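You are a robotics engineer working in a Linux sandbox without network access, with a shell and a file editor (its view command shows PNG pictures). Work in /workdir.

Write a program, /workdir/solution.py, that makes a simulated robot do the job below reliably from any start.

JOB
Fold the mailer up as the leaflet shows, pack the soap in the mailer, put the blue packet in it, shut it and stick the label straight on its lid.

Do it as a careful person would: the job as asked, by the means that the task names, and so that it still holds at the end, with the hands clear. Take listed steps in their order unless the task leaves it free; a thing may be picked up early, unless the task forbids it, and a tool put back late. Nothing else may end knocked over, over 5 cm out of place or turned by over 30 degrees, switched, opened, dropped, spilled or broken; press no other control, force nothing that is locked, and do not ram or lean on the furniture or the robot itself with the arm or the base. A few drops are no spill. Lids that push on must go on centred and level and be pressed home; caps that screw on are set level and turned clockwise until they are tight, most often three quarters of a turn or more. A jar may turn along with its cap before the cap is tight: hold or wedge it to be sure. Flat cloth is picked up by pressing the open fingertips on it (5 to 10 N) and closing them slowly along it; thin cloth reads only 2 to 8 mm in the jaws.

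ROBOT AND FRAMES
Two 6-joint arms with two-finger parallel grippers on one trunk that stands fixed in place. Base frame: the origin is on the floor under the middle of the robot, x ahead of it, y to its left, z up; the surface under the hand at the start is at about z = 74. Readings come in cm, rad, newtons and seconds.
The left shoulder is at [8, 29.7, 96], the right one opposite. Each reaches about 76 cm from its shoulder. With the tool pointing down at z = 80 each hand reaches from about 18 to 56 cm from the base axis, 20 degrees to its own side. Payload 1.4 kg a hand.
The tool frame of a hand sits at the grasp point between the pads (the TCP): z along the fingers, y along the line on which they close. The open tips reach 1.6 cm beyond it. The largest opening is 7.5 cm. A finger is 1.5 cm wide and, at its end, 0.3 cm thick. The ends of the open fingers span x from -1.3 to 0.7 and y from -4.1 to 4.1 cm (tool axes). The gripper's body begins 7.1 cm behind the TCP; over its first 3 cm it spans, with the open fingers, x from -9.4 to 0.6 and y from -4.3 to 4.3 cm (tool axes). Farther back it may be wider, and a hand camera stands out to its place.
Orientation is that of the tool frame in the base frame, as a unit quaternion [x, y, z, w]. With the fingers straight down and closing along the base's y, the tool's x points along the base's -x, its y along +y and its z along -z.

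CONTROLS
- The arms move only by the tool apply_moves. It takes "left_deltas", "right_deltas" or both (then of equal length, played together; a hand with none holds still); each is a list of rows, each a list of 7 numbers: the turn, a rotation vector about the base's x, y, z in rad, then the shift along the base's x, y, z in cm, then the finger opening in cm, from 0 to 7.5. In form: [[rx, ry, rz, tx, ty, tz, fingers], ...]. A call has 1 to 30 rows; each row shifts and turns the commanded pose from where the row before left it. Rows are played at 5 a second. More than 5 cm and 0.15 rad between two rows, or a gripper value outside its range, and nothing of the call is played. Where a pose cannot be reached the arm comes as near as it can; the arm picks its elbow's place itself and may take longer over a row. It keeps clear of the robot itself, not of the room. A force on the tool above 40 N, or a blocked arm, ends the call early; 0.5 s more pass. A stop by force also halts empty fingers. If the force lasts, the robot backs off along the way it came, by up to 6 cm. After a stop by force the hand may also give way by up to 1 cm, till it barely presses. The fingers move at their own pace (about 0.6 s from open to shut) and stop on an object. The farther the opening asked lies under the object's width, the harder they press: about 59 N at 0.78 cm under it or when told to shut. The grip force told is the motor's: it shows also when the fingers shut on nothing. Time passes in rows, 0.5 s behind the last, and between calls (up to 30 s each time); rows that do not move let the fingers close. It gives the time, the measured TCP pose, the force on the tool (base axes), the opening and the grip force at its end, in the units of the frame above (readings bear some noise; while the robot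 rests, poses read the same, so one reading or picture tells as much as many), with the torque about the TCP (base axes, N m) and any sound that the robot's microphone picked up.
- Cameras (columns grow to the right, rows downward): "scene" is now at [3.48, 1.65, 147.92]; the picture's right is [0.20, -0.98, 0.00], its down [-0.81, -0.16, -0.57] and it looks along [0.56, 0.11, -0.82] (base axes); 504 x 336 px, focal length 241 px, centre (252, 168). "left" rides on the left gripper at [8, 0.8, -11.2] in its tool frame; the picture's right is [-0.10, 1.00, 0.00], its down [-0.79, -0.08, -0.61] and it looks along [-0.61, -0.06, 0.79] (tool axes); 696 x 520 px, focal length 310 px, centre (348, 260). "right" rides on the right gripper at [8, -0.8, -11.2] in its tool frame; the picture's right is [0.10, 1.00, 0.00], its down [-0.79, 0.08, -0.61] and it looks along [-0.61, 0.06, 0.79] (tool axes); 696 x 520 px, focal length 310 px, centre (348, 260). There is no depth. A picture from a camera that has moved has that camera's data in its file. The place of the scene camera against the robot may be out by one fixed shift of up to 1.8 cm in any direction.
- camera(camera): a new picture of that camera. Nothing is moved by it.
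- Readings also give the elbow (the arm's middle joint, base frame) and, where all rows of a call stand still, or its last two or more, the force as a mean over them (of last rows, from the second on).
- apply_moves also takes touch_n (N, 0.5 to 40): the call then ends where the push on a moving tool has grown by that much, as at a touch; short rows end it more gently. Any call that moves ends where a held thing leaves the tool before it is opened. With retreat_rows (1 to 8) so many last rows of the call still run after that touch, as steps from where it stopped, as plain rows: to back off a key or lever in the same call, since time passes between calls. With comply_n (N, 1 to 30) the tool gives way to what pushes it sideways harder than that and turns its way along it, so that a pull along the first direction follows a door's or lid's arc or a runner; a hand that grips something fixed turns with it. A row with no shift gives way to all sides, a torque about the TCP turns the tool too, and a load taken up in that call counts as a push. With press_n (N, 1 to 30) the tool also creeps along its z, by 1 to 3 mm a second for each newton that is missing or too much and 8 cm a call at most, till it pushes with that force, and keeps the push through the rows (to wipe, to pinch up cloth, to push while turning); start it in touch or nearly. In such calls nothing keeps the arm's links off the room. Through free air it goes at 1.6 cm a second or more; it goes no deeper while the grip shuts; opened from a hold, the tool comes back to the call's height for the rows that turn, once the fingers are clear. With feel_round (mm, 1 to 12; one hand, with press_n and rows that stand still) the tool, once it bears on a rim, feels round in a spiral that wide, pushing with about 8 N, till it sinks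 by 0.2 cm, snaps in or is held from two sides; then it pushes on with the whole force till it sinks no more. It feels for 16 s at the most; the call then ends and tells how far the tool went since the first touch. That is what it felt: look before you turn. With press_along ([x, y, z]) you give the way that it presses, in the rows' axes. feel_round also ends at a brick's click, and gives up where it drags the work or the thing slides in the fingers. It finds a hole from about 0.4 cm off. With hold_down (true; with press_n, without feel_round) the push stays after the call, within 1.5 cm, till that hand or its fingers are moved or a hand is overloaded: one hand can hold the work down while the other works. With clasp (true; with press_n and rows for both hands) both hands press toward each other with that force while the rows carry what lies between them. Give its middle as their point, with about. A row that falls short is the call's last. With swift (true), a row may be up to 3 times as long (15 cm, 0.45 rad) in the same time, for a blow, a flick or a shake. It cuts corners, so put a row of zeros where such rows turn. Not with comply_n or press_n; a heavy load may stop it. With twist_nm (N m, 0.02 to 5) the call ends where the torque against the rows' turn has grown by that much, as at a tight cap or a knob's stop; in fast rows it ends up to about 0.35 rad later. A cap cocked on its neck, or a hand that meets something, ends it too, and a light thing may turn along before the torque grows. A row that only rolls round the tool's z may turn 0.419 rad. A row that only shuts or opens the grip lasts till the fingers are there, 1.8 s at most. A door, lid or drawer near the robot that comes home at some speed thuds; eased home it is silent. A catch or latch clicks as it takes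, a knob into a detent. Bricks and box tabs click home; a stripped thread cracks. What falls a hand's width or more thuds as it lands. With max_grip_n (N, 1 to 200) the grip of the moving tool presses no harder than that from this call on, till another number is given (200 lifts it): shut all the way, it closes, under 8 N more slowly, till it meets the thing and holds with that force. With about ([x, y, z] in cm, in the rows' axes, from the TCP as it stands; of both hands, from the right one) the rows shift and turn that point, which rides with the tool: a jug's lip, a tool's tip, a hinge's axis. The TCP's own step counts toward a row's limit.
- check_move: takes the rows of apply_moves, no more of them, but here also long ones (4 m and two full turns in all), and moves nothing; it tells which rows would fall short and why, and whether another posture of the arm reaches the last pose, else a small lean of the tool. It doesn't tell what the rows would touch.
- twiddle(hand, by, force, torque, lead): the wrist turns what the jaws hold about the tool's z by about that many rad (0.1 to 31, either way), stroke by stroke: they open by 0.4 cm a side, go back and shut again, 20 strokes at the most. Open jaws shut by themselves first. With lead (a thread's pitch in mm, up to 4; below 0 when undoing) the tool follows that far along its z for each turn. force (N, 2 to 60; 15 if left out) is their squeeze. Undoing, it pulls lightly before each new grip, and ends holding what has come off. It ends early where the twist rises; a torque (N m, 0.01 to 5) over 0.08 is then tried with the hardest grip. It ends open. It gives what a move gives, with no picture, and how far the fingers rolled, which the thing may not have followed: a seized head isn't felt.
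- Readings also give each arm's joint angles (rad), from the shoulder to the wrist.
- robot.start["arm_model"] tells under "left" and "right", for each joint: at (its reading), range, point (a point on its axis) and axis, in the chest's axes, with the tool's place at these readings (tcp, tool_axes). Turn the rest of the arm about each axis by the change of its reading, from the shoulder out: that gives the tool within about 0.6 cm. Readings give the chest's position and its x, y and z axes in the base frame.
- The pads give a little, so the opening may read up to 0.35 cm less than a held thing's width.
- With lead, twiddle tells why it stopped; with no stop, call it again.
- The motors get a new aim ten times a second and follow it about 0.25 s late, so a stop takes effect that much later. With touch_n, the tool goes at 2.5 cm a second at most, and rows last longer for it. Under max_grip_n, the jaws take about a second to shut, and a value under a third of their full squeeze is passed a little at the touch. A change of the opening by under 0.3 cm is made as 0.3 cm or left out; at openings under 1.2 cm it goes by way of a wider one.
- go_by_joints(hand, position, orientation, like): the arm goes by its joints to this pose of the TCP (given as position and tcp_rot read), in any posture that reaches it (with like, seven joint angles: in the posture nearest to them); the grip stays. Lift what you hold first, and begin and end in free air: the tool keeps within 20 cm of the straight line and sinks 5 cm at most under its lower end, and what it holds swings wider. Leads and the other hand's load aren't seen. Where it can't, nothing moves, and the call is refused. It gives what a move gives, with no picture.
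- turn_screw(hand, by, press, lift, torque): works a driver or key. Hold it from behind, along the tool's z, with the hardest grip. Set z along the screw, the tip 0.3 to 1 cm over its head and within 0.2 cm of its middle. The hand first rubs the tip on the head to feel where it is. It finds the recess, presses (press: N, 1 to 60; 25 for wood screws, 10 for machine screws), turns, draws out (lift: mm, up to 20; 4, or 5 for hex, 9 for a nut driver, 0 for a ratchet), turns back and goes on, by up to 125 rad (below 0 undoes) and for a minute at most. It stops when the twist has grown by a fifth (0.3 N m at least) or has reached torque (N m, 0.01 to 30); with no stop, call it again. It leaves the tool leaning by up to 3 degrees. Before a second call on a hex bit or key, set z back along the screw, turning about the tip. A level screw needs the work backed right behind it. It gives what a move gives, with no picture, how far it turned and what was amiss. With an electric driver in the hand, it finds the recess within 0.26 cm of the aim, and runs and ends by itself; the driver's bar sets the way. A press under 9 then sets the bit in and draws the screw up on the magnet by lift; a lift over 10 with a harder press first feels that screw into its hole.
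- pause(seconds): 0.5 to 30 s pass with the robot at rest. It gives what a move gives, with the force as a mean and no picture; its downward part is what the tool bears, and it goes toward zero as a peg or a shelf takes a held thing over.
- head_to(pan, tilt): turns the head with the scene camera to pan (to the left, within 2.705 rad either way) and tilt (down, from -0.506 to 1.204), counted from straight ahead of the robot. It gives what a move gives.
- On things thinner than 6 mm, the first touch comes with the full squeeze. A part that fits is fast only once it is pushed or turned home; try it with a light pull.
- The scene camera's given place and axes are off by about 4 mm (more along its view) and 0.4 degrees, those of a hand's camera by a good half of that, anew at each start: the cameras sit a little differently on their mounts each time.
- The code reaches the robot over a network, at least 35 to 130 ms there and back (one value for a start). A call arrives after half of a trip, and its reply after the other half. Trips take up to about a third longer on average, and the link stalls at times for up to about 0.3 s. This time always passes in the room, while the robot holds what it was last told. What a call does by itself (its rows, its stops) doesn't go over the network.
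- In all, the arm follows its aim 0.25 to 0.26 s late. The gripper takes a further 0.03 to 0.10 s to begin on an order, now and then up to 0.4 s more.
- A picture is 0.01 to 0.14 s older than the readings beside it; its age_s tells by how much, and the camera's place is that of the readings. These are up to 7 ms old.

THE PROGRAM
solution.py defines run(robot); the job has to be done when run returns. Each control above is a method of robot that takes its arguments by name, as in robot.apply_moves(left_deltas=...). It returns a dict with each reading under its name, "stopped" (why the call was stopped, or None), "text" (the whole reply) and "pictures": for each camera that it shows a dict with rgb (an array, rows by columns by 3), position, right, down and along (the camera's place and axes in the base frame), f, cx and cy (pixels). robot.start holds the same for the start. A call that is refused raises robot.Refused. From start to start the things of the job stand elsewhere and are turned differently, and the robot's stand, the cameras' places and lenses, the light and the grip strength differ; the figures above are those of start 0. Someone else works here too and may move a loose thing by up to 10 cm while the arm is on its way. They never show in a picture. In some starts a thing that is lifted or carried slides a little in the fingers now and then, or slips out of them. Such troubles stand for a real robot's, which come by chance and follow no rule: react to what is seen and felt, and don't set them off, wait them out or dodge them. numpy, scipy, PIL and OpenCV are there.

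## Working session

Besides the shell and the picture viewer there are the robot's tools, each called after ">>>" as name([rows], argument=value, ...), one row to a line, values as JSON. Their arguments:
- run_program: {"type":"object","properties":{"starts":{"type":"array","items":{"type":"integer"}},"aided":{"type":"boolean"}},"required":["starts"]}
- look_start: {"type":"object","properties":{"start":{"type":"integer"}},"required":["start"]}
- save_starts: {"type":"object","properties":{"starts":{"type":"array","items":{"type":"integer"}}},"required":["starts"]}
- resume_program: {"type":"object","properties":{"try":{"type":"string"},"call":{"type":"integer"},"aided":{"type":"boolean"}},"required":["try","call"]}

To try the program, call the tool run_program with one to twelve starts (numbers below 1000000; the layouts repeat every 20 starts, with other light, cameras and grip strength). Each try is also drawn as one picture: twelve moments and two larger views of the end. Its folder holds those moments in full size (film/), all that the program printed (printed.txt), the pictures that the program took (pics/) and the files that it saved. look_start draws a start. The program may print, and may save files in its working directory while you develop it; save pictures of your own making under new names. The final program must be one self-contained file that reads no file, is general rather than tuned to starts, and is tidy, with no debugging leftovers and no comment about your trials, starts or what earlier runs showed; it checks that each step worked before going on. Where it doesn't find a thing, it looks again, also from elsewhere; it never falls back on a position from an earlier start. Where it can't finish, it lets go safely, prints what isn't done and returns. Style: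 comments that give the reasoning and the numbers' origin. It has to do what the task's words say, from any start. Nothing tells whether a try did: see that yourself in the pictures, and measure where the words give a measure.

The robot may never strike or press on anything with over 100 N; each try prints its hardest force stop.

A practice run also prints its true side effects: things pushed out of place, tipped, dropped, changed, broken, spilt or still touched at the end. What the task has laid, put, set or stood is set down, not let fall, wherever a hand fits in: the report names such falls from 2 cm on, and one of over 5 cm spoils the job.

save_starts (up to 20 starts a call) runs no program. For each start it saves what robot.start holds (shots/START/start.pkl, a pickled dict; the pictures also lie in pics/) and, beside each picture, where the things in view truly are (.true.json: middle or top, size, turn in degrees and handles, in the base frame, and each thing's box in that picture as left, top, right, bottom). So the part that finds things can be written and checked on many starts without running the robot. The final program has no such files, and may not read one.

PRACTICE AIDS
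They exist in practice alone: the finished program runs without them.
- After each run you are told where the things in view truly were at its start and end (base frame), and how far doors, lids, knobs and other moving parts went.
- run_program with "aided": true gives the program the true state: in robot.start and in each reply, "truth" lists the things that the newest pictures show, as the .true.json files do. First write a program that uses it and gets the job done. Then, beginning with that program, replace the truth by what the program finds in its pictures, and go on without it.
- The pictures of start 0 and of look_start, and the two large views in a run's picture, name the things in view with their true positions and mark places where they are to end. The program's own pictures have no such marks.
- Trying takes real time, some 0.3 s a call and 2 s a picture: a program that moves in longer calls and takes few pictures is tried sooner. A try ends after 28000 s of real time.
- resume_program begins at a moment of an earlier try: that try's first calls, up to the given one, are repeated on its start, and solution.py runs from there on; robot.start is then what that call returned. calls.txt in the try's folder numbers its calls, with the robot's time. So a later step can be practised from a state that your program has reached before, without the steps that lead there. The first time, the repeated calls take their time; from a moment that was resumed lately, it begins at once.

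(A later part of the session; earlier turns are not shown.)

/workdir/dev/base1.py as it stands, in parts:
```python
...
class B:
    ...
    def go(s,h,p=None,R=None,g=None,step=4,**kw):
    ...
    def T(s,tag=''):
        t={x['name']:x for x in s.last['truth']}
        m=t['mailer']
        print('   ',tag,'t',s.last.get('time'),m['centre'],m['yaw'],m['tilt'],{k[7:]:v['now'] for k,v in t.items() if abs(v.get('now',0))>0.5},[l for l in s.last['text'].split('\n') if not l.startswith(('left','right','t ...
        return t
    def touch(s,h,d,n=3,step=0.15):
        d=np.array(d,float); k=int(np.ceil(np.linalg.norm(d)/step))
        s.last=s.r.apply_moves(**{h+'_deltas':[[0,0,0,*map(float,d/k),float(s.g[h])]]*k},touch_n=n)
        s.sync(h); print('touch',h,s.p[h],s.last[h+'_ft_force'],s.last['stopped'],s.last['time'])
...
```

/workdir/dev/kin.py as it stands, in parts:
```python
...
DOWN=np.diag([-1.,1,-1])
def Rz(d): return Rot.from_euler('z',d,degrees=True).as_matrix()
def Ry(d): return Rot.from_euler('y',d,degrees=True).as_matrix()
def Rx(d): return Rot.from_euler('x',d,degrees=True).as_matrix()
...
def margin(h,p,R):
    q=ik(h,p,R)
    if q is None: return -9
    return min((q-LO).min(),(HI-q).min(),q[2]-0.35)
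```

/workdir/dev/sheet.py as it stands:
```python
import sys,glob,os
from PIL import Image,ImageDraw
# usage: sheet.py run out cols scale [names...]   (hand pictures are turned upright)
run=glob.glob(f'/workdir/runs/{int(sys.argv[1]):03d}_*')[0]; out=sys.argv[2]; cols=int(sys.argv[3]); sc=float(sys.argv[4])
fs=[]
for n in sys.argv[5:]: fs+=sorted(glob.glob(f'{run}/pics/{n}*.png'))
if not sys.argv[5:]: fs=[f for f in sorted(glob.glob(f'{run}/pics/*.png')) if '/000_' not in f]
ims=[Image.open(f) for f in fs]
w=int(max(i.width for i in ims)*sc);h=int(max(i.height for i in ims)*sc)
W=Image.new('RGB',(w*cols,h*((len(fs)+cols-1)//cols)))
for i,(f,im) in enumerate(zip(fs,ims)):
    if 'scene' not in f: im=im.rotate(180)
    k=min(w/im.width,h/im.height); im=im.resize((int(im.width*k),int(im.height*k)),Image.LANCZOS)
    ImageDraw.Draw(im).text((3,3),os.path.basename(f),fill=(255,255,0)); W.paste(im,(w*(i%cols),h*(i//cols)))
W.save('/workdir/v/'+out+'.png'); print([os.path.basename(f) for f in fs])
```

```bash
cd /workdir && cat dev/kin.py dev/base1.py > solution.py; cat >> solution.py <<'E'
def run(robot):
    b=B(robot)
    b.go('left',[25,35,92],DOWN,g=0)
    b.go('right',[25,-35,92],DOWN,g=3)
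    b.last=robot.camera(camera='scene')
    t=b.T(); c=np.array(t['mailer']['centre']); c[2]=74; M=Rz(t['mailer']['yaw'])
    W=lambda *p: c+M@np.array(p,float)
    RL=Rz(-70)@Ry(-35)@DOWN
    b.go('left',W(-7,0,3.5),RL)
    b.touch('left',[0,0,-3]); b.go('left',b.p['left']+[0,0,-0.35])
    R0=M@Rz(180)@DOWN
    def tool(lean): return M@Rx(lean)@M.T@R0
    dz=0
    def tip(p,lean,g):
        R=tool(lean); return W(*p)-R@np.array([0,g/2,1.6])+[0,0,dz],R,g
    for lean in (12,25,40):
        b.go('right',*tip((7,-11.5,1.5),lean,4))
        b.touch('right',[0,0,-3.5])
        b.go('right',b.p['right']+[0,0,0.15])
        b.touch('right',M[:,1]*2.5,n=3.5,step=0.12)
        b.T()
        robot.camera(camera='right')
        for dy,z in ((0.15,0.05),(0.1,0.2),(0.1,0.3),(0.2,0.4),(0.4,0.4)):
            b.go('right',b.p['right']+M@[0,dy,z]); b.T()
        robot.camera(camera='right')
        b.go('right',b.p['right']+M@[0,-3,0]); b.T()
E
```

```text
(no output)
```

>>> run_program(starts=[3], aided=true)

```text
start 3: the program ran to its end; ended at 60 s after 42 calls; force stops 0; side effects: none; picture: runs/007_start3/film.png
truly, at the start (base frame, cm): mailer middle [37.1, 0.1, 74.1], turned -84.0 degrees; soap middle [57.1, 25.3, 74.9], turned -99.0 degrees; mailer inside top [37.5, 0.1, 74.3], turned -84.0 degrees; blue packet middle [35.8, 36.7, 74.8], turned -66.0 degrees; label middle [54.3, -26.1, 81.5], turned -86.0 degrees; mailer right front ear middle [30.6, -11.9, 74.1], turned to -0.0 degrees (shut 90.0, open 0.0); mailer right outer wall middle [38.3, -11.8, 74.1], turned to -0.0 degrees (shut 90.0, open 0.0); mailer front wall middle [29.3, -0.7, 74.1], turned to 0.0 degrees (shut 90.0, open 0.0); mailer right wall top middle [38.7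, -14.8, 74.1], turned to -0.0 degrees (shut 90.0, open 0.0); mailer right inner wall middle [39.0, -17.7, 74.1], turned to 0.0 degrees (shut 90.0, open 0.0); mailer right back ear middle [45.9, -10.2, 74.1], turned to 0.0 degrees (shut 90.0, open 0.0); mailer left inner wall middle [35.2, 17.9, 74.1], turned to -0.0 degrees (shut 90.0, open 0.0); mailer back wall middle [44.8, 0.9, 74.1], turned to -0.0 degrees (shut 90.0, open 0.0); mailer left wall top middle [35.5, 15.0, 74.1], turned to -0.0 degrees (shut 90.0, open 0.0); mailer left outer wall middle [35.8, 12.0, 74.1], turned to -0.0 degrees (shut 90.0, open 0.0); mailer left front ear middle [28.3, 10.4, 74.1], turned to -0.0 degrees (shut 90.0, open 0.0)
truly, at the end (base frame, cm): mailer middle [37.7, 0.1, 74.2], turned -82.0 degrees; soap middle [57.1, 25.3, 74.9], turned -99.0 degrees; mailer inside top [38.1, 0.1, 74.3], turned -82.0 degrees; blue packet middle [35.8, 36.7, 74.8], turned -66.0 degrees; label middle [54.3, -26.1, 81.5], turned -86.0 degrees; mailer left outer wall middle [36.1, 12.0, 74.2], turned to 0.0 degrees (shut 90.0, open 0.0); mailer left wall top middle [35.6, 14.9, 74.2], turned to -0.0 degrees (shut 90.0, open 0.0); mailer left front ear middle [28.6, 10.2, 74.2], turned to 0.0 degrees (shut 90.0, open 0.0); mailer left back ear middle [43.7, 12.2, 74.2], turned to 0.0 degrees (shut 90.0, open 0.0); mailer right front ear middle [31.6, -12.1, 74.2], turned to 0.0 degrees (shut 90.0, open 0.0); mailer front wall middle [30.0, -1.0, 74.2], turned to -0.0 degrees (shut 90.0, open 0.0); mailer left inner wall middle [35.3, 17.8, 74.2], turned to -0.0 degrees (shut 90.0, open 0.0); mailer back wall middle [45.4, 1.1, 74.2], turned to -0.0 degrees (shut 90.0, open 0.0); mailer right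 outer wall middle [39.3, -11.8, 74.2], turned to 0.0 degrees (shut 90.0, open 0.0); mailer right wall top middle [39.7, -14.8, 74.2], turned to 0.0 degrees (shut 90.0, open 0.0); mailer left lid wing middle [51.7, 12.2, 74.2], turned to 0.0 degrees (shut 90.0, open 0.0)
truly, parts that move: mailer right front ear turns from 90 (shut) to 0 (open) degrees: -0 at the start, -0 to -0 on the way, 0 at the end; mailer right outer wall turns from 90 (shut) to 0 (open) degrees: -0 at the start, -0 to -0 on the way, 0 at the end; mailer front wall turns from 90 (shut) to 0 (open) degrees: 0 at the start, 0 to 0 on the way, -0 at the end; mailer right wall top turns from 90 (shut) to 0 (open) degrees: -0 at the start, -0 to -0 on the way, 0 at the end; mailer right inner wall turns from 90 (shut) to 0 (open) degrees: 0 at the start, 0 to 0 on the way, -0 at the end; mailer right back ear turns from 90 (shut) to 0 (open) degrees: 0 at the start, 0 to 0 on the way, 0 at the end; mailer left inner wall turns from 90 (shut) to 0 (open) degrees: -0 at the start, -0 to -0 on the way, -0 at the end; mailer back wall turns from 90 (shut) to 0 (open) degrees: -0 at the start, -0 to -0 on the way, -0 at the end
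7.89 75.98] [-0.3, -0.2, 0.7] stopped in row 18 (right hand): the force on the tool changed by as much as was asked; the commanded pose now lies on the row's line, as far along as the tool got 37.1
     t 37.1 [37.6, 0.1, 74.2] -82.0 0 {} ["stopped in row 18 (right hand): the force on the tool changed by as much as was asked; the commanded pose now lies on the row's line, as far along as the tool got"]
right cmd [29.55 -7.87 76.03] got [29.5, -7.91, 76.01] [-0.1 -0.3 -0.5] [0.1, -0.3, 0.0] 4.04 None
     t 38.1 [37.6, 0.1, 74.2] -82.0 0 {} []
right cmd [29.65 -7.86 76.23] got [29.66, -7.82, 76.17] [-0.  -0.4 -0.5] [-0.3, 1.1, -0.3] 4.04 None
     t 39.0 [37.7, 0.1, 74.2] -82.0 0 {} []
right cmd [29.75 -7.85 76.53] got [29.75, -7.87, 76.4] [-0.1 -0.3 -0.6] [0.1, 0.7, -1.5] 4.04 None
     t 39.9 [37.7, 0.1, 74.2] -82.0 0 {} []
right cmd [29.95 -7.83 76.93] got [29.89, -7.78, 76.77] [-0.  -0.4 -0.5] [-0.2, -0.5, -0.2] 4.04 None
     t 40.7 [37.7, 0.1, 74.2] -82.0 0 {} []
right cmd [30.34 -7.79 77.33] got [30.4, -7.72, 77.18] [-0.  -0.4 -0.5] [-0.8, 0.2, 0.0] 4.04 None
     t 41.5 [37.7, 0.1, 74.2] -82.0 0 {} []
right cmd [27.36 -8.1  77.33] got [27.46, -7.95, 77.23] [ 0.1 -0.1 -0.2] [-0.3, 0.8, -1.1] 4.04 None
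     t 42.5 [37.7, 0.1, 74.2] -82.0 0 {} []
right cmd [26.9  -8.01 78.01] got [27.02, -7.82, 78.08] [ 0.   0.1 -0.4] [0.5, 0.1, 2.0] 4.04 None
touch right [27.03 -7.78 78.07] [0.5, 0.9, 1.4] None 49.0
right cmd [27.03 -7.78 78.22] got [26.96, -7.82, 78.13] [ 0.3  0.  -0.5] [0.1, 0.6, 1.3] 4.04 None
touch right [29.36 -7.87 78.15] [-0.9, -1.3, 1.2] None 54.7
     t 54.7 [37.7, 0.1, 74.2] -82.0 0 {} []
right cmd [29.51 -7.85 78.2 ] got [29.52, -7.95, 78.18] [-0.1  0.3 -0.6] [0.0, -0.1, -1.3] 4.04 None
     t 55.7 [37.7, 0.1, 74.2] -82.0 0 {} []
right cmd [29.61 -7.84 78.4 ] got [29.59, -7.9, 78.24] [-0.2  0.2 -0.6] [-0.8, 0.3, 0.3] 4.04 None
     t 56.6 [37.7, 0.1, 74.2] -82.0 0 {} []
right cmd [29.71 -7.83 78.7 ] got [29.74, -7.79, 78.58] [-0.   0.1 -0.7] [-0.3, -0.6, -0.8] 4.04 None
     t 57.4 [37.7, 0.1, 74.2] -82.0 0 {} []
right cmd [29.91 -7.81 79.1 ] got [29.98, -7.79, 79.02] [ 0.   0.2 -0.6] [-0.3, 0.8, -0.7] 4.04 None
     t 58.3 [37.7, 0.1, 74.2] -82.0 0 {} []
right cmd [30.3  -7.77 79.5 ] got [30.4, -7.75, 79.38] [ 0.1  0.1 -0.6] [-0.5, -0.5, -1.5] 4.04 None
     t 59.2 [37.7, 0.1, 74.2] -82.0 0 {} []
right cmd [27.32 -8.08 79.5 ] got [27.43, -7.86, 79.35] [ 0.2  0.4 -0.3] [-0.3, 1.2, -0.7] 4.04 None
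     t 60.2 [37.7, 0.1, 74.2] -82.0 0 {} []
```

```bash
cd /workdir && cut -c1-130 runs/007_start3/printed.txt | head -32 && python3 dev/sheet.py 7 a 3 0.7 0[1-9]
```

```text
left cmd [25. 35. 92.] got [24.95, 35.09, 92.06] [0.1 0.2 0.2] [0.0, 0.8, 0.9] 0.0 None
right cmd [ 25. -35.  92.] got [24.97, -34.96, 91.97] [-0.2  0.2 -0.1] [-0.8, 0.3, -0.4] 3.04 None
     t None [37.1, 0.1, 74.1] -84.0 0 {} ['taken']
left cmd [36.37  7.06 77.5 ] got [36.41, 7.1, 77.6] [-0.  -0.1  0. ] [-1.0, 0.3, 0.2] 0.0 None
touch left [36.43  7.09 76.22] [-0.8, 1.2, 1.5] stopped in row 11 (left hand): the force on the tool changed by as much as was ask
left cmd [36.43  7.09 75.87] got [36.42, 7.07, 76.11] [-0.1  0.   0.1] [-2.2, 2.2, 9.9] 0.0 None
right cmd [28.01 -7.89 77.48] got [27.97, -7.75, 77.46] [-0.2  0.  -0.4] [-0.7, -0.6, -0.3] 4.04 None
touch right [27.91 -7.85 75.69] [-0.5, -0.6, 2.2] stopped in row 14 (right hand): the force on the tool changed by as much as was 
right cmd [27.91 -7.85 75.84] got [27.94, -7.84, 75.73] [-0.2  0.  -0.4] [-0.8, 0.1, -0.4] 4.04 None
touch right [29.56 -7.66 75.9 ] [-0.1, 0.7, 1.0] stopped in row 16 (right hand): the force on the tool changed by as much as was a
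     t 21.8 [37.4, 0.0, 74.2] -83.0 0 {} ["stopped in row 16 (right hand): the force on the tool changed by as much as was asked; 
right cmd [29.71 -7.64 75.95] got [29.65, -7.68, 75.94] [-0.3 -0.  -0.4] [-0.3, -0.6, -0.1] 4.04 None
     t 22.8 [37.4, 0.0, 74.2] -83.0 0 {} []
right cmd [29.81 -7.63 76.15] got [29.83, -7.62, 76.04] [-0.1 -0.  -0.4] [0.1, 0.7, 1.0] 4.04 None
     t 23.6 [37.4, 0.0, 74.2] -83.0 0 {} []
right cmd [29.91 -7.62 76.45] got [29.9, -7.57, 76.31] [-0.3 -0.  -0.4] [0.1, -0.1, -0.2] 4.04 None
     t 24.5 [37.4, 0.0, 74.2] -83.0 0 {} []
right cmd [30.11 -7.6  76.85] got [30.11, -7.49, 76.68] [-0.2 -0.1 -0.6] [1.2, 0.8, -0.8] 4.04 None
     t 25.4 [37.4, 0.0, 74.2] -83.0 0 {} []
right cmd [30.5  -7.56 77.25] got [30.52, -7.53, 77.06] [-0.3 -0.1 -0.5] [-0.7, -0.8, 1.0] 4.04 None
     t 26.2 [37.4, 0.0, 74.2] -83.0 0 {} []
right cmd [27.52 -7.87 77.25] got [27.49, -7.78, 77.22] [-0.3  0.1 -0.2] [0.7, 1.1, -0.9] 4.04 None
     t 27.2 [37.4, 0.0, 74.2] -83.0 0 {} []
right cmd [27.52 -7.94 77.8 ] got [27.51, -7.93, 77.76] [-0.1 -0.  -0.5] [0.1, 1.0, -0.8] 4.04 None
touch right [27.51 -7.87 75.83] [-1.8, -0.9, 1.1] stopped in row 15 (right hand): the force on the tool changed by as much as was 
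right cmd [27.51 -7.87 75.98] got [27.52, -7.9, 75.91] [ 0.  -0.1 -0.4] [-0.4, 0.5, -0.6] 4.04 None
touch right [29.4  -7.89 75.98] [-0.3, -0.2, 0.7] stopped in row 18 (right hand): the force on the tool changed by as much as was 
     t 37.1 [37.6, 0.1, 74.2] -82.0 0 {} ["stopped in row 18 (right hand): the force on the tool changed by as much as was asked; 
right cmd [29.55 -7.87 76.03] got [29.5, -7.91, 76.01] [-0.1 -0.3 -0.5] [0.1, -0.3, 0.0] 4.04 None
     t 38.1 [37.6, 0.1, 74.2] -82.0 0 {} []
right cmd [29.65 -7.86 76.23] got [29.66, -7.82, 76.17] [-0.  -0.4 -0.5] [-0.3, 1.1, -0.3] 4.04 None
     t 39.0 [37.7, 0.1, 74.2] -82.0 0 {} []
['013_right.png', '020_right.png', '028_right.png', '034_right.png', '043_right.png', '049_right.png']
```

```bash
cd /workdir
cat > dev/base1.py <<'E'
import json, pickle, os
np.set_printoptions(precision=2,suppress=True,linewidth=200)
def log(*a):
    with open('log.txt','a') as f: print(*a,file=f)
H=('left','right')
class B:
    def __init__(s,robot):
        s.r=robot; s.last=robot.start
        s.p={h:np.array(s.last[h+'_position'],float) for h in H}
        s.R={h:Rot.from_quat(s.last[h+'_tcp_rot']).as_matrix() for h in H}
        s.g={h:min(7.5,max(0,s.last[h+'_finger_gap'])) for h in H}
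    def rows(s,h,way,step,turn=0.14):
        rows=[]
        for p,R,g in way:
            p=s.p[h] if p is None else np.array(p,float); R=s.R[h] if R is None else R; g=s.g[h] if g is None else g
            rv=Rot.from_matrix(R@s.R[h].T).as_rotvec(); d=p-s.p[h]
            n=int(max(1,np.ceil(np.linalg.norm(d)/step),np.ceil(np.linalg.norm(rv)/turn)))
            m=min(margin(h,s.p[h]+d*t,Rot.from_rotvec(rv*t).as_matrix()@s.R[h]) for t in np.linspace(0,1,n+1))
            if m<0: log('UNREACHABLE',m)
            rows+=[[*map(float,rv/n),*map(float,d/n),float(g)]]*n
            s.p[h]=p;s.R[h]=R;s.g[h]=g
        return rows
    def rep(s,tag,h):
        L=s.last;o='left' if h=='right' else 'right'
        e=np.degrees(Rot.from_matrix(Rot.from_quat(L[h+'_tcp_rot']).as_matrix()@s.R[h].T).magnitude())
        ex=[l[:90] for l in L['text'].split('\n') if not l.startswith(('left','right','time','chest','head'))]
        log(L['time'],tag,h[0],s.p[h],'err',np.array(L[h+'_position'])-s.p[h],round(e,1),'F',L[h+'_ft_force'],'Fo',L[o+'_ft_force'],'g',L[h+'_finger_gap'],s.ts(),ex or '')
    def path(s,h,way,step=4,turn=0.14,**kw):
        rows=s.rows(h,way,step,turn)
        for i in range(0,len(rows),30):
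            s.last=s.r.apply_moves(**{h+'_deltas':rows[i:i+30]},**kw)
        s.rep('go',h); return s.last
    def go(s,h,p=None,R=None,g=None,step=4,**kw): return s.path(h,[(p,R,g)],step,**kw)
    def truth(s): return {x['name']:x for x in s.last.get('truth',[])}
    def ts(s):
        t=s.truth(); m=t.get('mailer')
        ab=lambda k:''.join(w[0] if i<len(k.split())-2 else w[:2] for i,w in enumerate(k.split()[1:]))
        return (f"{m['centre']} {m['yaw']} {m['tilt']} " if m else '')+' '.join(f"{ab(k)}={v['now']:.0f}" for k,v in sorted(t.items()) if abs(v.get('now',0))>0.5)
    def cam(s,c):
        r=s.r.camera(camera=c); s.last=dict(s.last,truth=r.get('truth',[])); log('   cam',c,s.ts()); return r['pictures'][c]
    def touch(s,h,d,n=3,step=0.15):
        d=np.array(d,float); k=int(np.ceil(np.linalg.norm(d)/step)); u=d/np.linalg.norm(d)
        s.last=s.r.apply_moves(**{h+'_deltas':[[0,0,0,*map(float,d/k),float(s.g[h])]]*k},touch_n=n)
        s.p[h]=s.p[h]+u*(u@(np.array(s.last[h+'_position'])-s.p[h])); s.last['text']=s.last['text'][:s.last['text'].find('stopped')+18] if s.last['stopped'] else s.last['text']; s.rep('touch',h)
    def hold(s,h,n=8):
        s.last=s.r.apply_moves(**{h+'_deltas':[[0,0,0,0,0,0,float(s.g[h])]]*5},press_n=n,press_along=[0,0,-1],hold_down=True)
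        s.rep('hold',h); s.p[h]=np.array(s.last[h+'_position'],float)
    def pause(s,t,h='right'):
        s.last=s.r.pause(seconds=t); s.rep('pause',h)
E
cat dev/kin.py dev/base1.py > solution.py; cat >> solution.py <<'E'
def run(robot):
    b=B(robot)
    b.go('left',[25,35,92],DOWN,g=0)
    b.go('right',[25,-35,92],DOWN,g=3)
    log(robot.check_move(left_deltas=[[0,0,0,0,-5,0,0]]*15)['text'])
    b.cam('scene')
    t=b.truth(); c=np.array(t['mailer']['centre']); c[2]=74; M=Rz(t['mailer']['yaw'])
    W=lambda *p: c+M@np.array(p,float)
    # one hand: A on the floor panel, B beyond the edge
    R0=M@Rz(180)@DOWN
    b.go('right',W(4,-7.4,3),R0,7.5)
    b.touch('right',[0,0,-3.5]); b.cam('right')
    b.go('right',b.p['right']+[0,0,-0.4]); log(b.last['right_wrist_torque'])
    A=b.p['right']+R0@[0,-3.75,1.6]
    def onA(a,g):
        R=M@Rx(-a)@M.T@R0; return A-R@[0,-g/2,1.6],R,g
    for a,g in ((0,7),(0,6.5),(0,6.1),(2,5.8),(5,5.8),(10,5.5),(20,5.2)):
        b.go('right',*onA(a,g))
    b.cam('right')
    b.go('right',g=7.5)
    b.go('right',b.p['right']+[0,0,6])
    b.go('right',W(22,0,8),R0)
    b.cam('scene')
    t=b.truth(); c=np.array(t['mailer']['centre']); c[2]=74; M=Rz(t['mailer']['yaw'])
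    RL=M@Ry(-15)@DOWN
    b.go('left',W(-5,0,3.5),RL,g=0)
    b.touch('left',[0,0,-3]); b.hold('left',12)
    R0=M@Rz(90)@DOWN
    def tip(p,lean,g):
        R=M@Ry(lean)@M.T@R0; return W(*p)-R@np.array([0,-g/2,1.6]),R,g
    b.go('right',*tip((21.7,-2,1.5),25,4))
    b.touch('right',[0,0,-3.5])
    b.go('right',b.p['right']+[0,0,0.08])
    b.touch('right',-M[:,0]*2.5,n=3.5,step=0.12)
    b.cam('right')
    for dy,z in ((0.3,0.0),(0.1,0.2),(0.1,0.3),(0.2,0.4),(0.4,0.4),(1,0),(1,0)):
        b.go('right',b.p['right']+M@[-dy,0,z])
    b.cam('right')
E
```

```text
(no output)
```

>>> run_program(starts=[3], aided=true)

```text
start 3: the program ran to its end; ended at 47 s after 36 calls; force stops 0; side effects: pk box is still touched; pk box right inner is still touched; picture: runs/008_start3/film.png
truly, at the start (base frame, cm): mailer middle [37.1, 0.1, 74.1], turned -84.0 degrees; soap middle [57.1, 25.3, 74.9], turned -99.0 degrees; mailer inside top [37.5, 0.1, 74.3], turned -84.0 degrees; blue packet middle [35.8, 36.7, 74.8], turned -66.0 degrees; label middle [54.3, -26.1, 81.5], turned -86.0 degrees; mailer right front ear middle [30.6, -11.9, 74.1], turned to -0.0 degrees (shut 90.0, open 0.0); mailer right outer wall middle [38.3, -11.8, 74.1], turned to -0.0 degrees (shut 90.0, open 0.0); mailer front wall middle [29.3, -0.7, 74.1], turned to 0.0 degrees (shut 90.0, open 0.0); mailer right wall top middle [38.7, -14.8, 74.1], turned to -0.0 degrees (shut 90.0, open 0.0); mailer right inner wall middle [39.0, -17.7, 74.1], turned to 0.0 degrees (shut 90.0, open 0.0); mailer right back ear middle [45.9, -10.2, 74.1], turned to 0.0 degrees (shut 90.0, open 0.0); mailer left inner wall middle [35.2, 17.9, 74.1], turned to -0.0 degrees (shut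 90.0, open 0.0); mailer back wall middle [44.8, 0.9, 74.1], turned to -0.0 degrees (shut 90.0, open 0.0); mailer left wall top middle [35.5, 15.0, 74.1], turned to -0.0 degrees (shut 90.0, open 0.0); mailer left outer wall middle [35.8, 12.0, 74.1], turned to -0.0 degrees (shut 90.0, open 0.0); mailer left front ear middle [28.3, 10.4, 74.1], turned to -0.0 degrees (shut 90.0, open 0.0)
truly, at the end (base frame, cm): mailer middle [37.9, 0.7, 74.1], turned -84.0 degrees; soap middle [57.1, 25.3, 74.9], turned -99.0 degrees; mailer inside top [38.3, 0.7, 74.3], turned -84.0 degrees; blue packet middle [35.8, 36.7, 74.8], turned -66.0 degrees; label middle [54.3, -26.1, 81.5], turned -86.0 degrees; mailer right inner wall middle [39.8, -17.1, 74.7], turned to 2.6 degrees (shut 90.0, open 0.0); mailer right wall top middle [39.5, -14.2, 74.3], turned to 2.8 degrees (shut 90.0, open 0.0); mailer left outer wall middle [36.7, 12.6, 74.2], turned to 0.0 degrees (shut 90.0, open 0.0); mailer right outer wall middle [39.2, -11.3, 74.2], turned to 1.5 degrees (shut 90.0, open 0.0); mailer front wall middle [30.2, -0.1, 74.2], turned to 0.2 degrees (shut 90.0, open 0.0); mailer left front ear middle [29.1, 11.0, 74.2], turned to 0.0 degrees (shut 90.0, open 0.0); mailer left wall top middle [36.4, 15.6, 74.2], turned to -0.0 degrees (shut 90.0, open 0.0); mailer left back ear middle [44.4, 12.6, 74.2], turned to 0.0 degrees (shut 90.0, open 0.0); mailer back wall middle [45.7, 1.5, 74.2], turned to 0.0 degrees (shut 90.0, open 0.0); mailer right front ear middle [31.5, -11.3, 74.2], turned to 0.0 degrees (shut 90.0, open 0.0); mailer left inner wall middle [36.1, 18.5, 74.2], turned to -0.0 degrees (shut 90.0, open 0.0)
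truly, parts that move: mailer right front ear turns from 90 (shut) to 0 (open) degrees: -0 at the start, -0 to -0 on the way, 0 at the end; mailer right outer wall turns from 90 (shut) to 0 (open) degrees: -0 at the start, -0 to 3.4 on the way, 1.5 at the end; mailer front wall turns from 90 (shut) to 0 (open) degrees: 0 at the start, 0 to 0.2 on the way, 0.2 at the end; mailer right wall top turns from 90 (shut) to 0 (open) degrees: -0 at the start, -0 to 2.8 on the way, 2.8 at the end; mailer right inner wall turns from 90 (shut) to 0 (open) degrees: 0 at the start, 0 to 2.6 on the way, 2.6 at the end; mailer right back ear turns from 90 (shut) to 0 (open) degrees: 0 at the start, 0 to 0 on the way, 0 at the end; mailer left inner wall turns from 90 (shut) to 0 (open) degrees: -0 at the start, -0 to -0 on the way, -0 at the end; mailer back wall turns from 90 (shut) to 0 (open) degrees: -0 at the start, -0 to -0 on the way, 0 at the end
```

```bash
cd /workdir && cat runs/008_start3/log.txt && python3 dev/sheet.py 8 a 2 0.8 0*_r
```

```text
1.6 go l [25. 35. 92.] err [-0.02  0.19  0.06] 0.2 F [-0.4, 0.7, 1.0] Fo [-0.1, -0.8, 0.2] g 0.0 [37.1, 0.1, 74.1] -84.0 0  
3.7 go r [ 25. -35.  92.] err [-0.02  0.05  0.  ] 0.4 F [0.8, 0.0, 0.2] Fo [0.5, -0.9, 0.4] g 3.04 [37.1, 0.1, 74.1] -84.0 0  
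left hand would fall short: row 10, 11, 12, 13, 14, 15 (row 10: joint 4 at its end (1 is at the shoulder); short by 2.2 cm and 0.0 rad; no clear posture reaches the last pose from here)
   cam scene [37.1, 0.1, 74.1] -84.0 0 
7.1 go r [30.16 -4.65 77.  ] err [-0.01 -0.06  0.23] 0.4 F [-0.8, -0.6, 0.5] Fo [1.0, 0.0, 0.6] g 7.47 [37.1, 0.1, 74.1] -84.0 0  
10.1 touch r [30.16 -4.65 75.68] err [0.01 0.06 0.  ] 0.2 F [-0.7, 0.4, 0.2] Fo [-0.3, 0.7, -0.3] g 7.47 [37.1, 0.1, 74.1] -84.0 0  ['stopped in row 12 ']
   cam right [37.1, 0.1, 74.1] -84.0 0 
11.1 go r [30.16 -4.65 75.28] err [-0.01  0.04  0.32] 0.3 F [-1.2, 0.4, 7.6] Fo [0.1, -0.1, -0.4] g 7.47 [37.1, 0.1, 74.1] -84.0 0  
[0.03, 0.3, -0.02]
12.0 go r [30.41 -4.63 75.28] err [-0.29 -0.06  0.32] 0.7 F [-1.6, -0.1, 6.1] Fo [0.9, -0.7, 1.0] g 6.97 [37.1, 0.1, 74.1] -84.0 0  
13.4 go r [30.66 -4.6  75.28] err [-0.56 -0.1   0.29] 1.1 F [-1.8, -0.8, 7.0] Fo [0.8, 0.6, -0.2] g 6.48 [37.1, 0.1, 74.1] -84.0 0  
14.7 go r [30.85 -4.58 75.28] err [-0.76 -0.12  0.21] 2.2 F [-2.2, -0.6, 7.1] Fo [0.1, -0.8, 0.1] g 6.09 [37.1, 0.1, 74.1] -84.0 0  
16.1 go r [31.06 -4.56 75.38] err [-0.4  -0.1   0.15] 1.0 F [-2.6, 0.0, 4.0] Fo [-0.2, 0.2, -0.2] g 5.79 [37.6, 0.1, 74.2] -84.0 0  
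16.9 go r [31.15 -4.55 75.53] err [-0.31 -0.09  0.2 ] 0.8 F [-2.1, -0.9, 3.2] Fo [-0.1, -0.1, 0.0] g 5.78 [37.8, 0.1, 74.2] -84.0 0  
18.3 go r [31.47 -4.51 75.73] err [-0.37 -0.07  0.37] 0.7 F [-2.2, -0.1, 5.4] Fo [-0.2, -0.4, 0.1] g 5.46 [37.8, 0.1, 74.1] -84.0 0  
19.4 go r [32.   -4.46 76.07] err [-0.49 -0.05  0.63] 1.1 F [-1.7, 0.5, 8.4] Fo [-0.3, -0.5, -0.2] g 5.14 [37.7, 0.1, 74.1] -84.0 0  
   cam right [37.7, 0.1, 74.1] -84.0 0 
20.7 go r [32.   -4.46 76.07] err [-1.23 -0.07  1.08] 3.4 F [-2.9, 1.7, 13.3] Fo [0.7, 0.4, 0.8] g 7.45 [37.8, 0.1, 74.1] -84.0 0  
21.7 go r [32.   -4.46 82.07] err [-0.07  0.28 -0.25] 0.8 F [0.0, 0.5, 0.1] Fo [-0.3, 1.3, -0.2] g 7.5 [37.9, 0.1, 74.2] -83.0 0  
23.4 go r [ 39.4  -21.78  82.  ] err [ 0.07  0.19 -0.01] 0.3 F [1.3, 0.1, -0.2] Fo [0.1, -0.1, 0.0] g 7.5 [37.9, 0.1, 74.2] -83.0 0  
   cam scene [37.9, 0.1, 74.2] -83.0 0 
26.4 go l [37.29  5.06 77.5 ] err [ 0.01  0.15 -0.03] 0.7 F [-0.9, 1.1, -0.1] Fo [0.6, 0.0, -0.1] g 0.0 [37.9, 0.1, 74.2] -83.0 0  
29.5 touch l [37.29  5.06 76.15] err [-0.02  0.28  0.  ] 0.7 F [0.9, -1.5, 1.7] Fo [0.0, 0.4, 0.1] g 0.0 [37.9, 0.1, 74.1] -83.0 0  ['stopped in row 12 ']
31.1 hold l [37.29  5.06 76.15] err [-0.1   0.28 -0.15] 0.7 F [-1.5, 0.8, 13.8] Fo [0.8, 0.9, -1.1] g 0.0 [37.9, 0.1, 74.1] -83.0 0  
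34.2 go r [ 38.42 -20.55  77.8 ] err [0.17 0.08 0.01] 0.1 F [2.6, 0.7, -0.4] Fo [-0.9, 1.6, 13.3] g 4.0 [37.9, 0.1, 74.1] -83.0 0  
37.0 touch r [ 38.42 -20.55  76.63] err [0.05 0.12 0.  ] 0.3 F [0.8, 0.5, 1.2] Fo [-1.6, 1.1, 12.8] g 4.0 [37.9, 0.1, 74.1] -83.0 0  ['stopped in row 11 ']
37.8 go r [ 38.42 -20.55  76.71] err [ 0.05  0.15 -0.07] 0.2 F [1.2, 0.2, 0.9] Fo [-1.3, 0.4, 13.4] g 4.0 [37.9, 0.1, 74.1] -83.0 0  
40.8 touch r [ 38.29 -19.46  76.71] err [ 0.06  0.01 -0.1 ] 0.3 F [0.9, 0.4, -0.1] Fo [-0.9, 0.8, 13.1] g 4.0 [37.9, 0.1, 74.1] -83.0 0  ['stopped in row 12 ']
   cam right [37.9, 0.1, 74.1] -83.0 0 
41.8 go r [ 38.25 -19.16  76.71] err [ 0.05  0.03 -0.06] 0.1 F [-0.5, 0.0, 0.0] Fo [-1.7, 1.2, 11.8] g 4.0 [37.9, 0.1, 74.1] -83.0 0  
42.7 go r [ 38.24 -19.06  76.91] err [ 0.   -0.01 -0.15] 0.1 F [0.6, -1.7, 0.1] Fo [-0.9, 1.2, 13.0] g 4.01 [37.9, 0.1, 74.1] -83.0 0  
43.5 go r [ 38.23 -18.96  77.21] err [ 0.01 -0.11 -0.2 ] 0.1 F [0.0, -1.1, -1.0] Fo [-1.0, 0.7, 13.2] g 4.01 [37.9, 0.1, 74.1] -83.0 0 rowa=2 
44.4 go r [ 38.2  -18.76  77.61] err [ 0.03 -0.24 -0.23] 0.5 F [-1.2, -2.3, -1.0] Fo [-1.0, 0.9, 13.2] g 4.01 [37.9, 0.1, 74.1] -83.0 0 riwa=1 rowa=3 rwto=1 
45.2 go r [ 38.15 -18.37  78.01] err [ 0.06 -0.51 -0.28] 1.4 F [-0.5, -3.0, -1.1] Fo [-0.9, 0.1, 14.0] g 4.02 [37.9, 0.1, 74.1] -83.0 0 riwa=2 rowa=3 rwto=2 
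46.1 go r [ 38.03 -17.37  78.01] err [ 0.09 -1.35 -0.5 ] 3.7 F [1.7, -6.5, -0.8] Fo [-0.3, -0.3, 12.9] g 4.05 [37.9, 0.1, 74.1] -83.0 0 riwa=2 rowa=3 rwto=2 
47.1 go r [ 37.91 -16.38  78.01] err [-0.02 -1.7  -0.7 ] 5.1 F [1.3, -5.0, -0.6] Fo [-0.6, 0.8, 13.1] g 4.05 [37.9, 0.7, 74.1] -84.0 0 riwa=3 rowa=2 rwto=3 
   cam right [37.9, 0.7, 74.1] -84.0 0 riwa=3 rowa=2 rwto=3
['000_right.png', '008_right.png', '018_right.png', '033_right.png', '042_right.png']
```

```bash
cd /workdir && python3 dev/sheet.py 8 a 2 0.9 008 018 033 042
```

```text
['008_right.png', '018_right.png', '033_right.png', '042_right.png']
```

View /workdir/v/a.png

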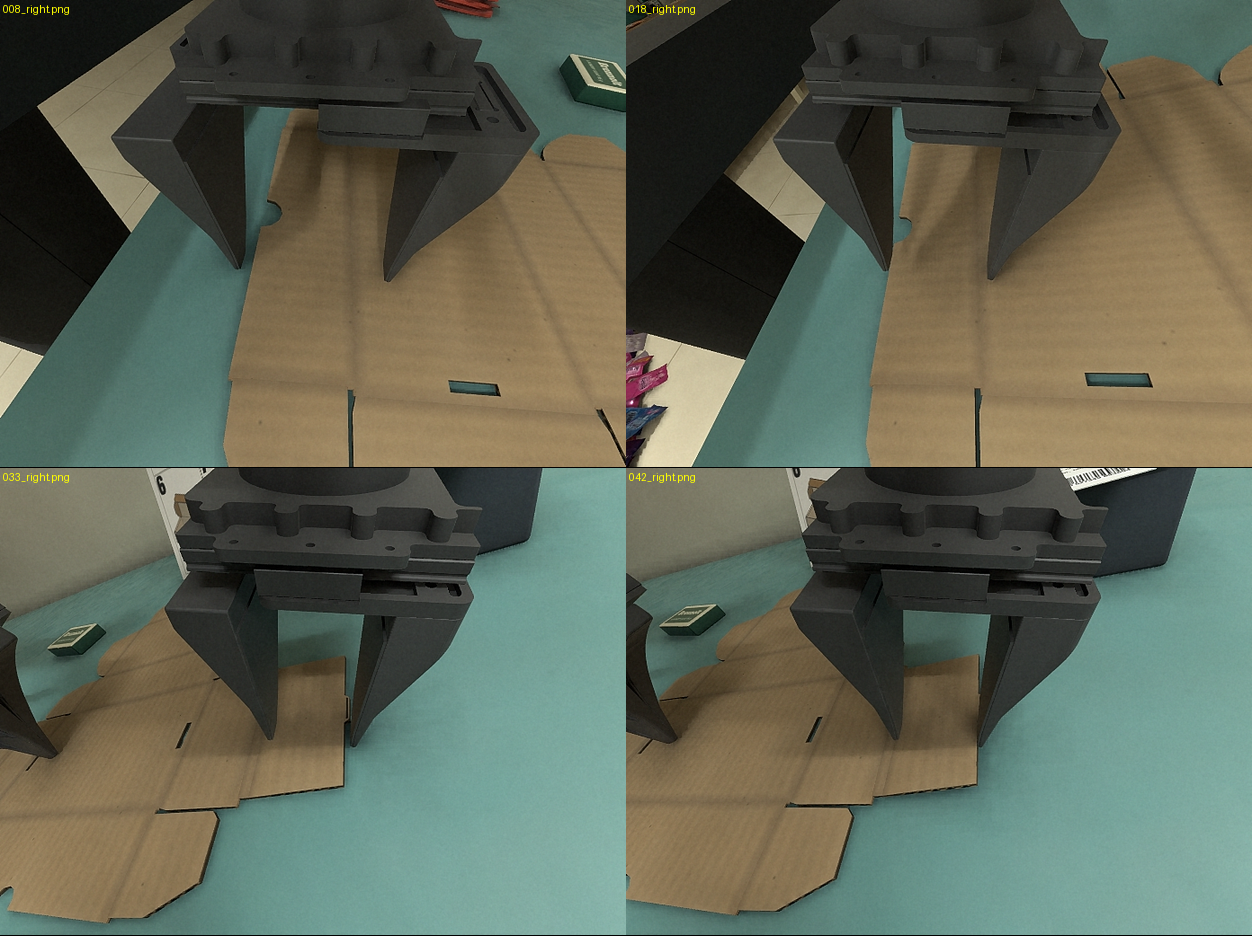

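```bash
cd /workdir
cat dev/kin.py dev/base1.py > solution.py; cat >> solution.py <<'E'
def run(robot):
    b=B(robot)
    b.go('left',[25,35,92],DOWN,g=0)
    b.go('right',[25,-35,92],DOWN,g=3)
    b.cam('scene')
    t=b.truth(); c=np.array(t['mailer']['centre']); c[2]=74; M=Rz(t['mailer']['yaw'])
    W=lambda *p: c+M@np.array(p,float)
    RL=M@Ry(-25)@DOWN
    b.go('left',W(2,8,3.5),RL,g=0)
    b.touch('left',[0,0,-3]); b.hold('left',14)
    R0=M@Ry(15)@Rz(180)@DOWN
    off=np.zeros(3)
    def tip(p,lean,g,side=1):
        R=M@Rx(lean)@M.T@R0; return W(*p)-R@np.array([0.7,side*g/2,1.6])+off,R,g
    X=4
    b.go('right',*tip((X,-11.3,1.5),35,3))
    b.touch('right',[0,0,-3.5])
    off=b.p['right']-tip((X,-11.3,0),35,3)[0]; log(off)
    b.go('right',*tip((X,-11.3,0.1),35,3))
    b.go('right',*tip((X,-9.7,0.1),35,3),step=0.3)
    b.cam('right')
    pol=lambda r,a:(X,-5.15-r*np.cos(np.radians(a)),0.15+r*np.sin(np.radians(a)))
    for a,r in ((5,4.6),(12,4.6),(22,4.6),(35,4.5),(40,4),(40,3.2)):
        b.go('right',*tip(pol(r,a),35,3),step=0.4)
    b.cam('right')
    b.go('right',*tip(pol(3,55),35,0),max_grip_n=15)
    b.go('right')
    b.go('left',b.p['left']+[0,0,3]);b.go('left',b.p['left']+[-8,15,6])
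    b.cam('left')
    cur=55
    for A,wait in((60,0),(90,0),(90,10),(120,0),(135,0),(135,10)):
        b.path('right',[tip(pol(3,a),90-a,0) for a in np.linspace(cur,A,8)])
        if wait: b.pause(wait)
        b.go('right',g=4)
        b.path('right',[tip(pol(3.5,a),90-a,5,0) for a in np.linspace(A,max(A-25,50),4)])
        b.pause(1);b.pause(5)
        cur=max(55,b.truth()['mailer front wall']['now'])
        b.go('right',*tip(pol(3,cur),90-cur,4,0)); b.go('right',g=0)
    b.cam('left')
E
```

```text
(no output)
```

>>> run_program(starts=[3], aided=true)

```text
start 3: the program ran to its end; ended at 162 s after 68 calls; force stops 0; side effects: none; picture: runs/009_start3/film.png
truly, at the start (base frame, cm): mailer middle [37.1, 0.1, 74.1], turned -84.0 degrees; soap middle [57.1, 25.3, 74.9], turned -99.0 degrees; mailer inside top [37.5, 0.1, 74.3], turned -84.0 degrees; blue packet middle [35.8, 36.7, 74.8], turned -66.0 degrees; label middle [54.3, -26.1, 81.5], turned -86.0 degrees; mailer right front ear middle [30.6, -11.9, 74.1], turned to -0.0 degrees (shut 90.0, open 0.0); mailer right outer wall middle [38.3, -11.8, 74.1], turned to -0.0 degrees (shut 90.0, open 0.0); mailer front wall middle [29.3, -0.7, 74.1], turned to 0.0 degrees (shut 90.0, open 0.0); mailer right wall top middle [38.7, -14.8, 74.1], turned to -0.0 degrees (shut 90.0, open 0.0); mailer right inner wall middle [39.0, -17.7, 74.1], turned to 0.0 degrees (shut 90.0, open 0.0); mailer right back ear middle [45.9, -10.2, 74.1], turned to 0.0 degrees (shut 90.0, open 0.0); mailer left inner wall middle [35.2, 17.9, 74.1], turned to -0.0 degrees (shut 90.0, open 0.0); mailer back wall middle [44.8, 0.9, 74.1], turned to -0.0 degrees (shut 90.0, open 0.0); mailer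 left wall top middle [35.5, 15.0, 74.1], turned to -0.0 degrees (shut 90.0, open 0.0); mailer left outer wall middle [35.8, 12.0, 74.1], turned to -0.0 degrees (shut 90.0, open 0.0); mailer left front ear middle [28.3, 10.4, 74.1], turned to -0.0 degrees (shut 90.0, open 0.0)
truly, at the end (base frame, cm): mailer middle [37.1, 0.1, 74.2], turned -84.0 degrees; soap middle [57.1, 25.3, 74.9], turned -99.0 degrees; mailer inside top [37.5, 0.1, 74.3], turned -84.0 degrees; blue packet middle [35.8, 36.7, 74.8], turned -66.0 degrees; label middle [54.3, -26.1, 81.5], turned -86.0 degrees; mailer front wall middle [29.3, -0.7, 74.2], turned to -0.0 degrees (shut 90.0, open 0.0); mailer right front ear middle [30.7, -11.9, 74.2], turned to -0.0 degrees (shut 90.0, open 0.0); mailer left wall top middle [35.5, 15.0, 74.2], turned to -0.0 degrees (shut 90.0, open 0.0); mailer left outer wall middle [35.8, 12.0, 74.2], turned to 0.0 degrees (shut 90.0, open 0.0); mailer left inner wall middle [35.2, 17.9, 74.2], turned to -0.0 degrees (shut 90.0, open 0.0); mailer left back ear middle [43.5, 12.1, 74.2], turned to 0.0 degrees (shut 90.0, open 0.0); mailer right outer wall middle [38.4, -11.8, 74.2], turned to 0.0 degrees (shut 90.0, open 0.0); mailer left front ear middle [28.3, 10.4, 74.2], turned to -0.0 degrees (shut 90.0, open 0.0); mailer right wall top middle [38.7, -14.8, 74.2], turned to -0.0 degrees (shut 90.0, open 0.0); mailer left lid wing middle [51.4, 11.8, 74.2], turned to 0.0 degrees (shut 90.0, open 0.0); mailer right inner wall middle [39.0, -17.7, 74.2], turned to -0.0 degrees (shut 90.0, open 0.0)
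truly, parts that move: mailer right front ear turns from 90 (shut) to 0 (open) degrees: -0 at the start, -0 to -0 on the way, -0 at the end; mailer right outer wall turns from 90 (shut) to 0 (open) degrees: -0 at the start, -0 to -0 on the way, 0 at the end; mailer front wall turns from 90 (shut) to 0 (open) degrees: 0 at the start, 0 to 0 on the way, -0 at the end; mailer right wall top turns from 90 (shut) to 0 (open) degrees: -0 at the start, -0 to -0 on the way, -0 at the end; mailer right inner wall turns from 90 (shut) to 0 (open) degrees: 0 at the start, 0 to 0 on the way, -0 at the end; mailer right back ear turns from 90 (shut) to 0 (open) degrees: 0 at the start, 0 to 0 on the way, 0 at the end; mailer left inner wall turns from 90 (shut) to 0 (open) degrees: -0 at the start, -0 to -0 on the way, -0 at the end; mailer back wall turns from 90 (shut) to 0 (open) degrees: -0 at the start, -0 to -0 on the way, -0 at the end
```

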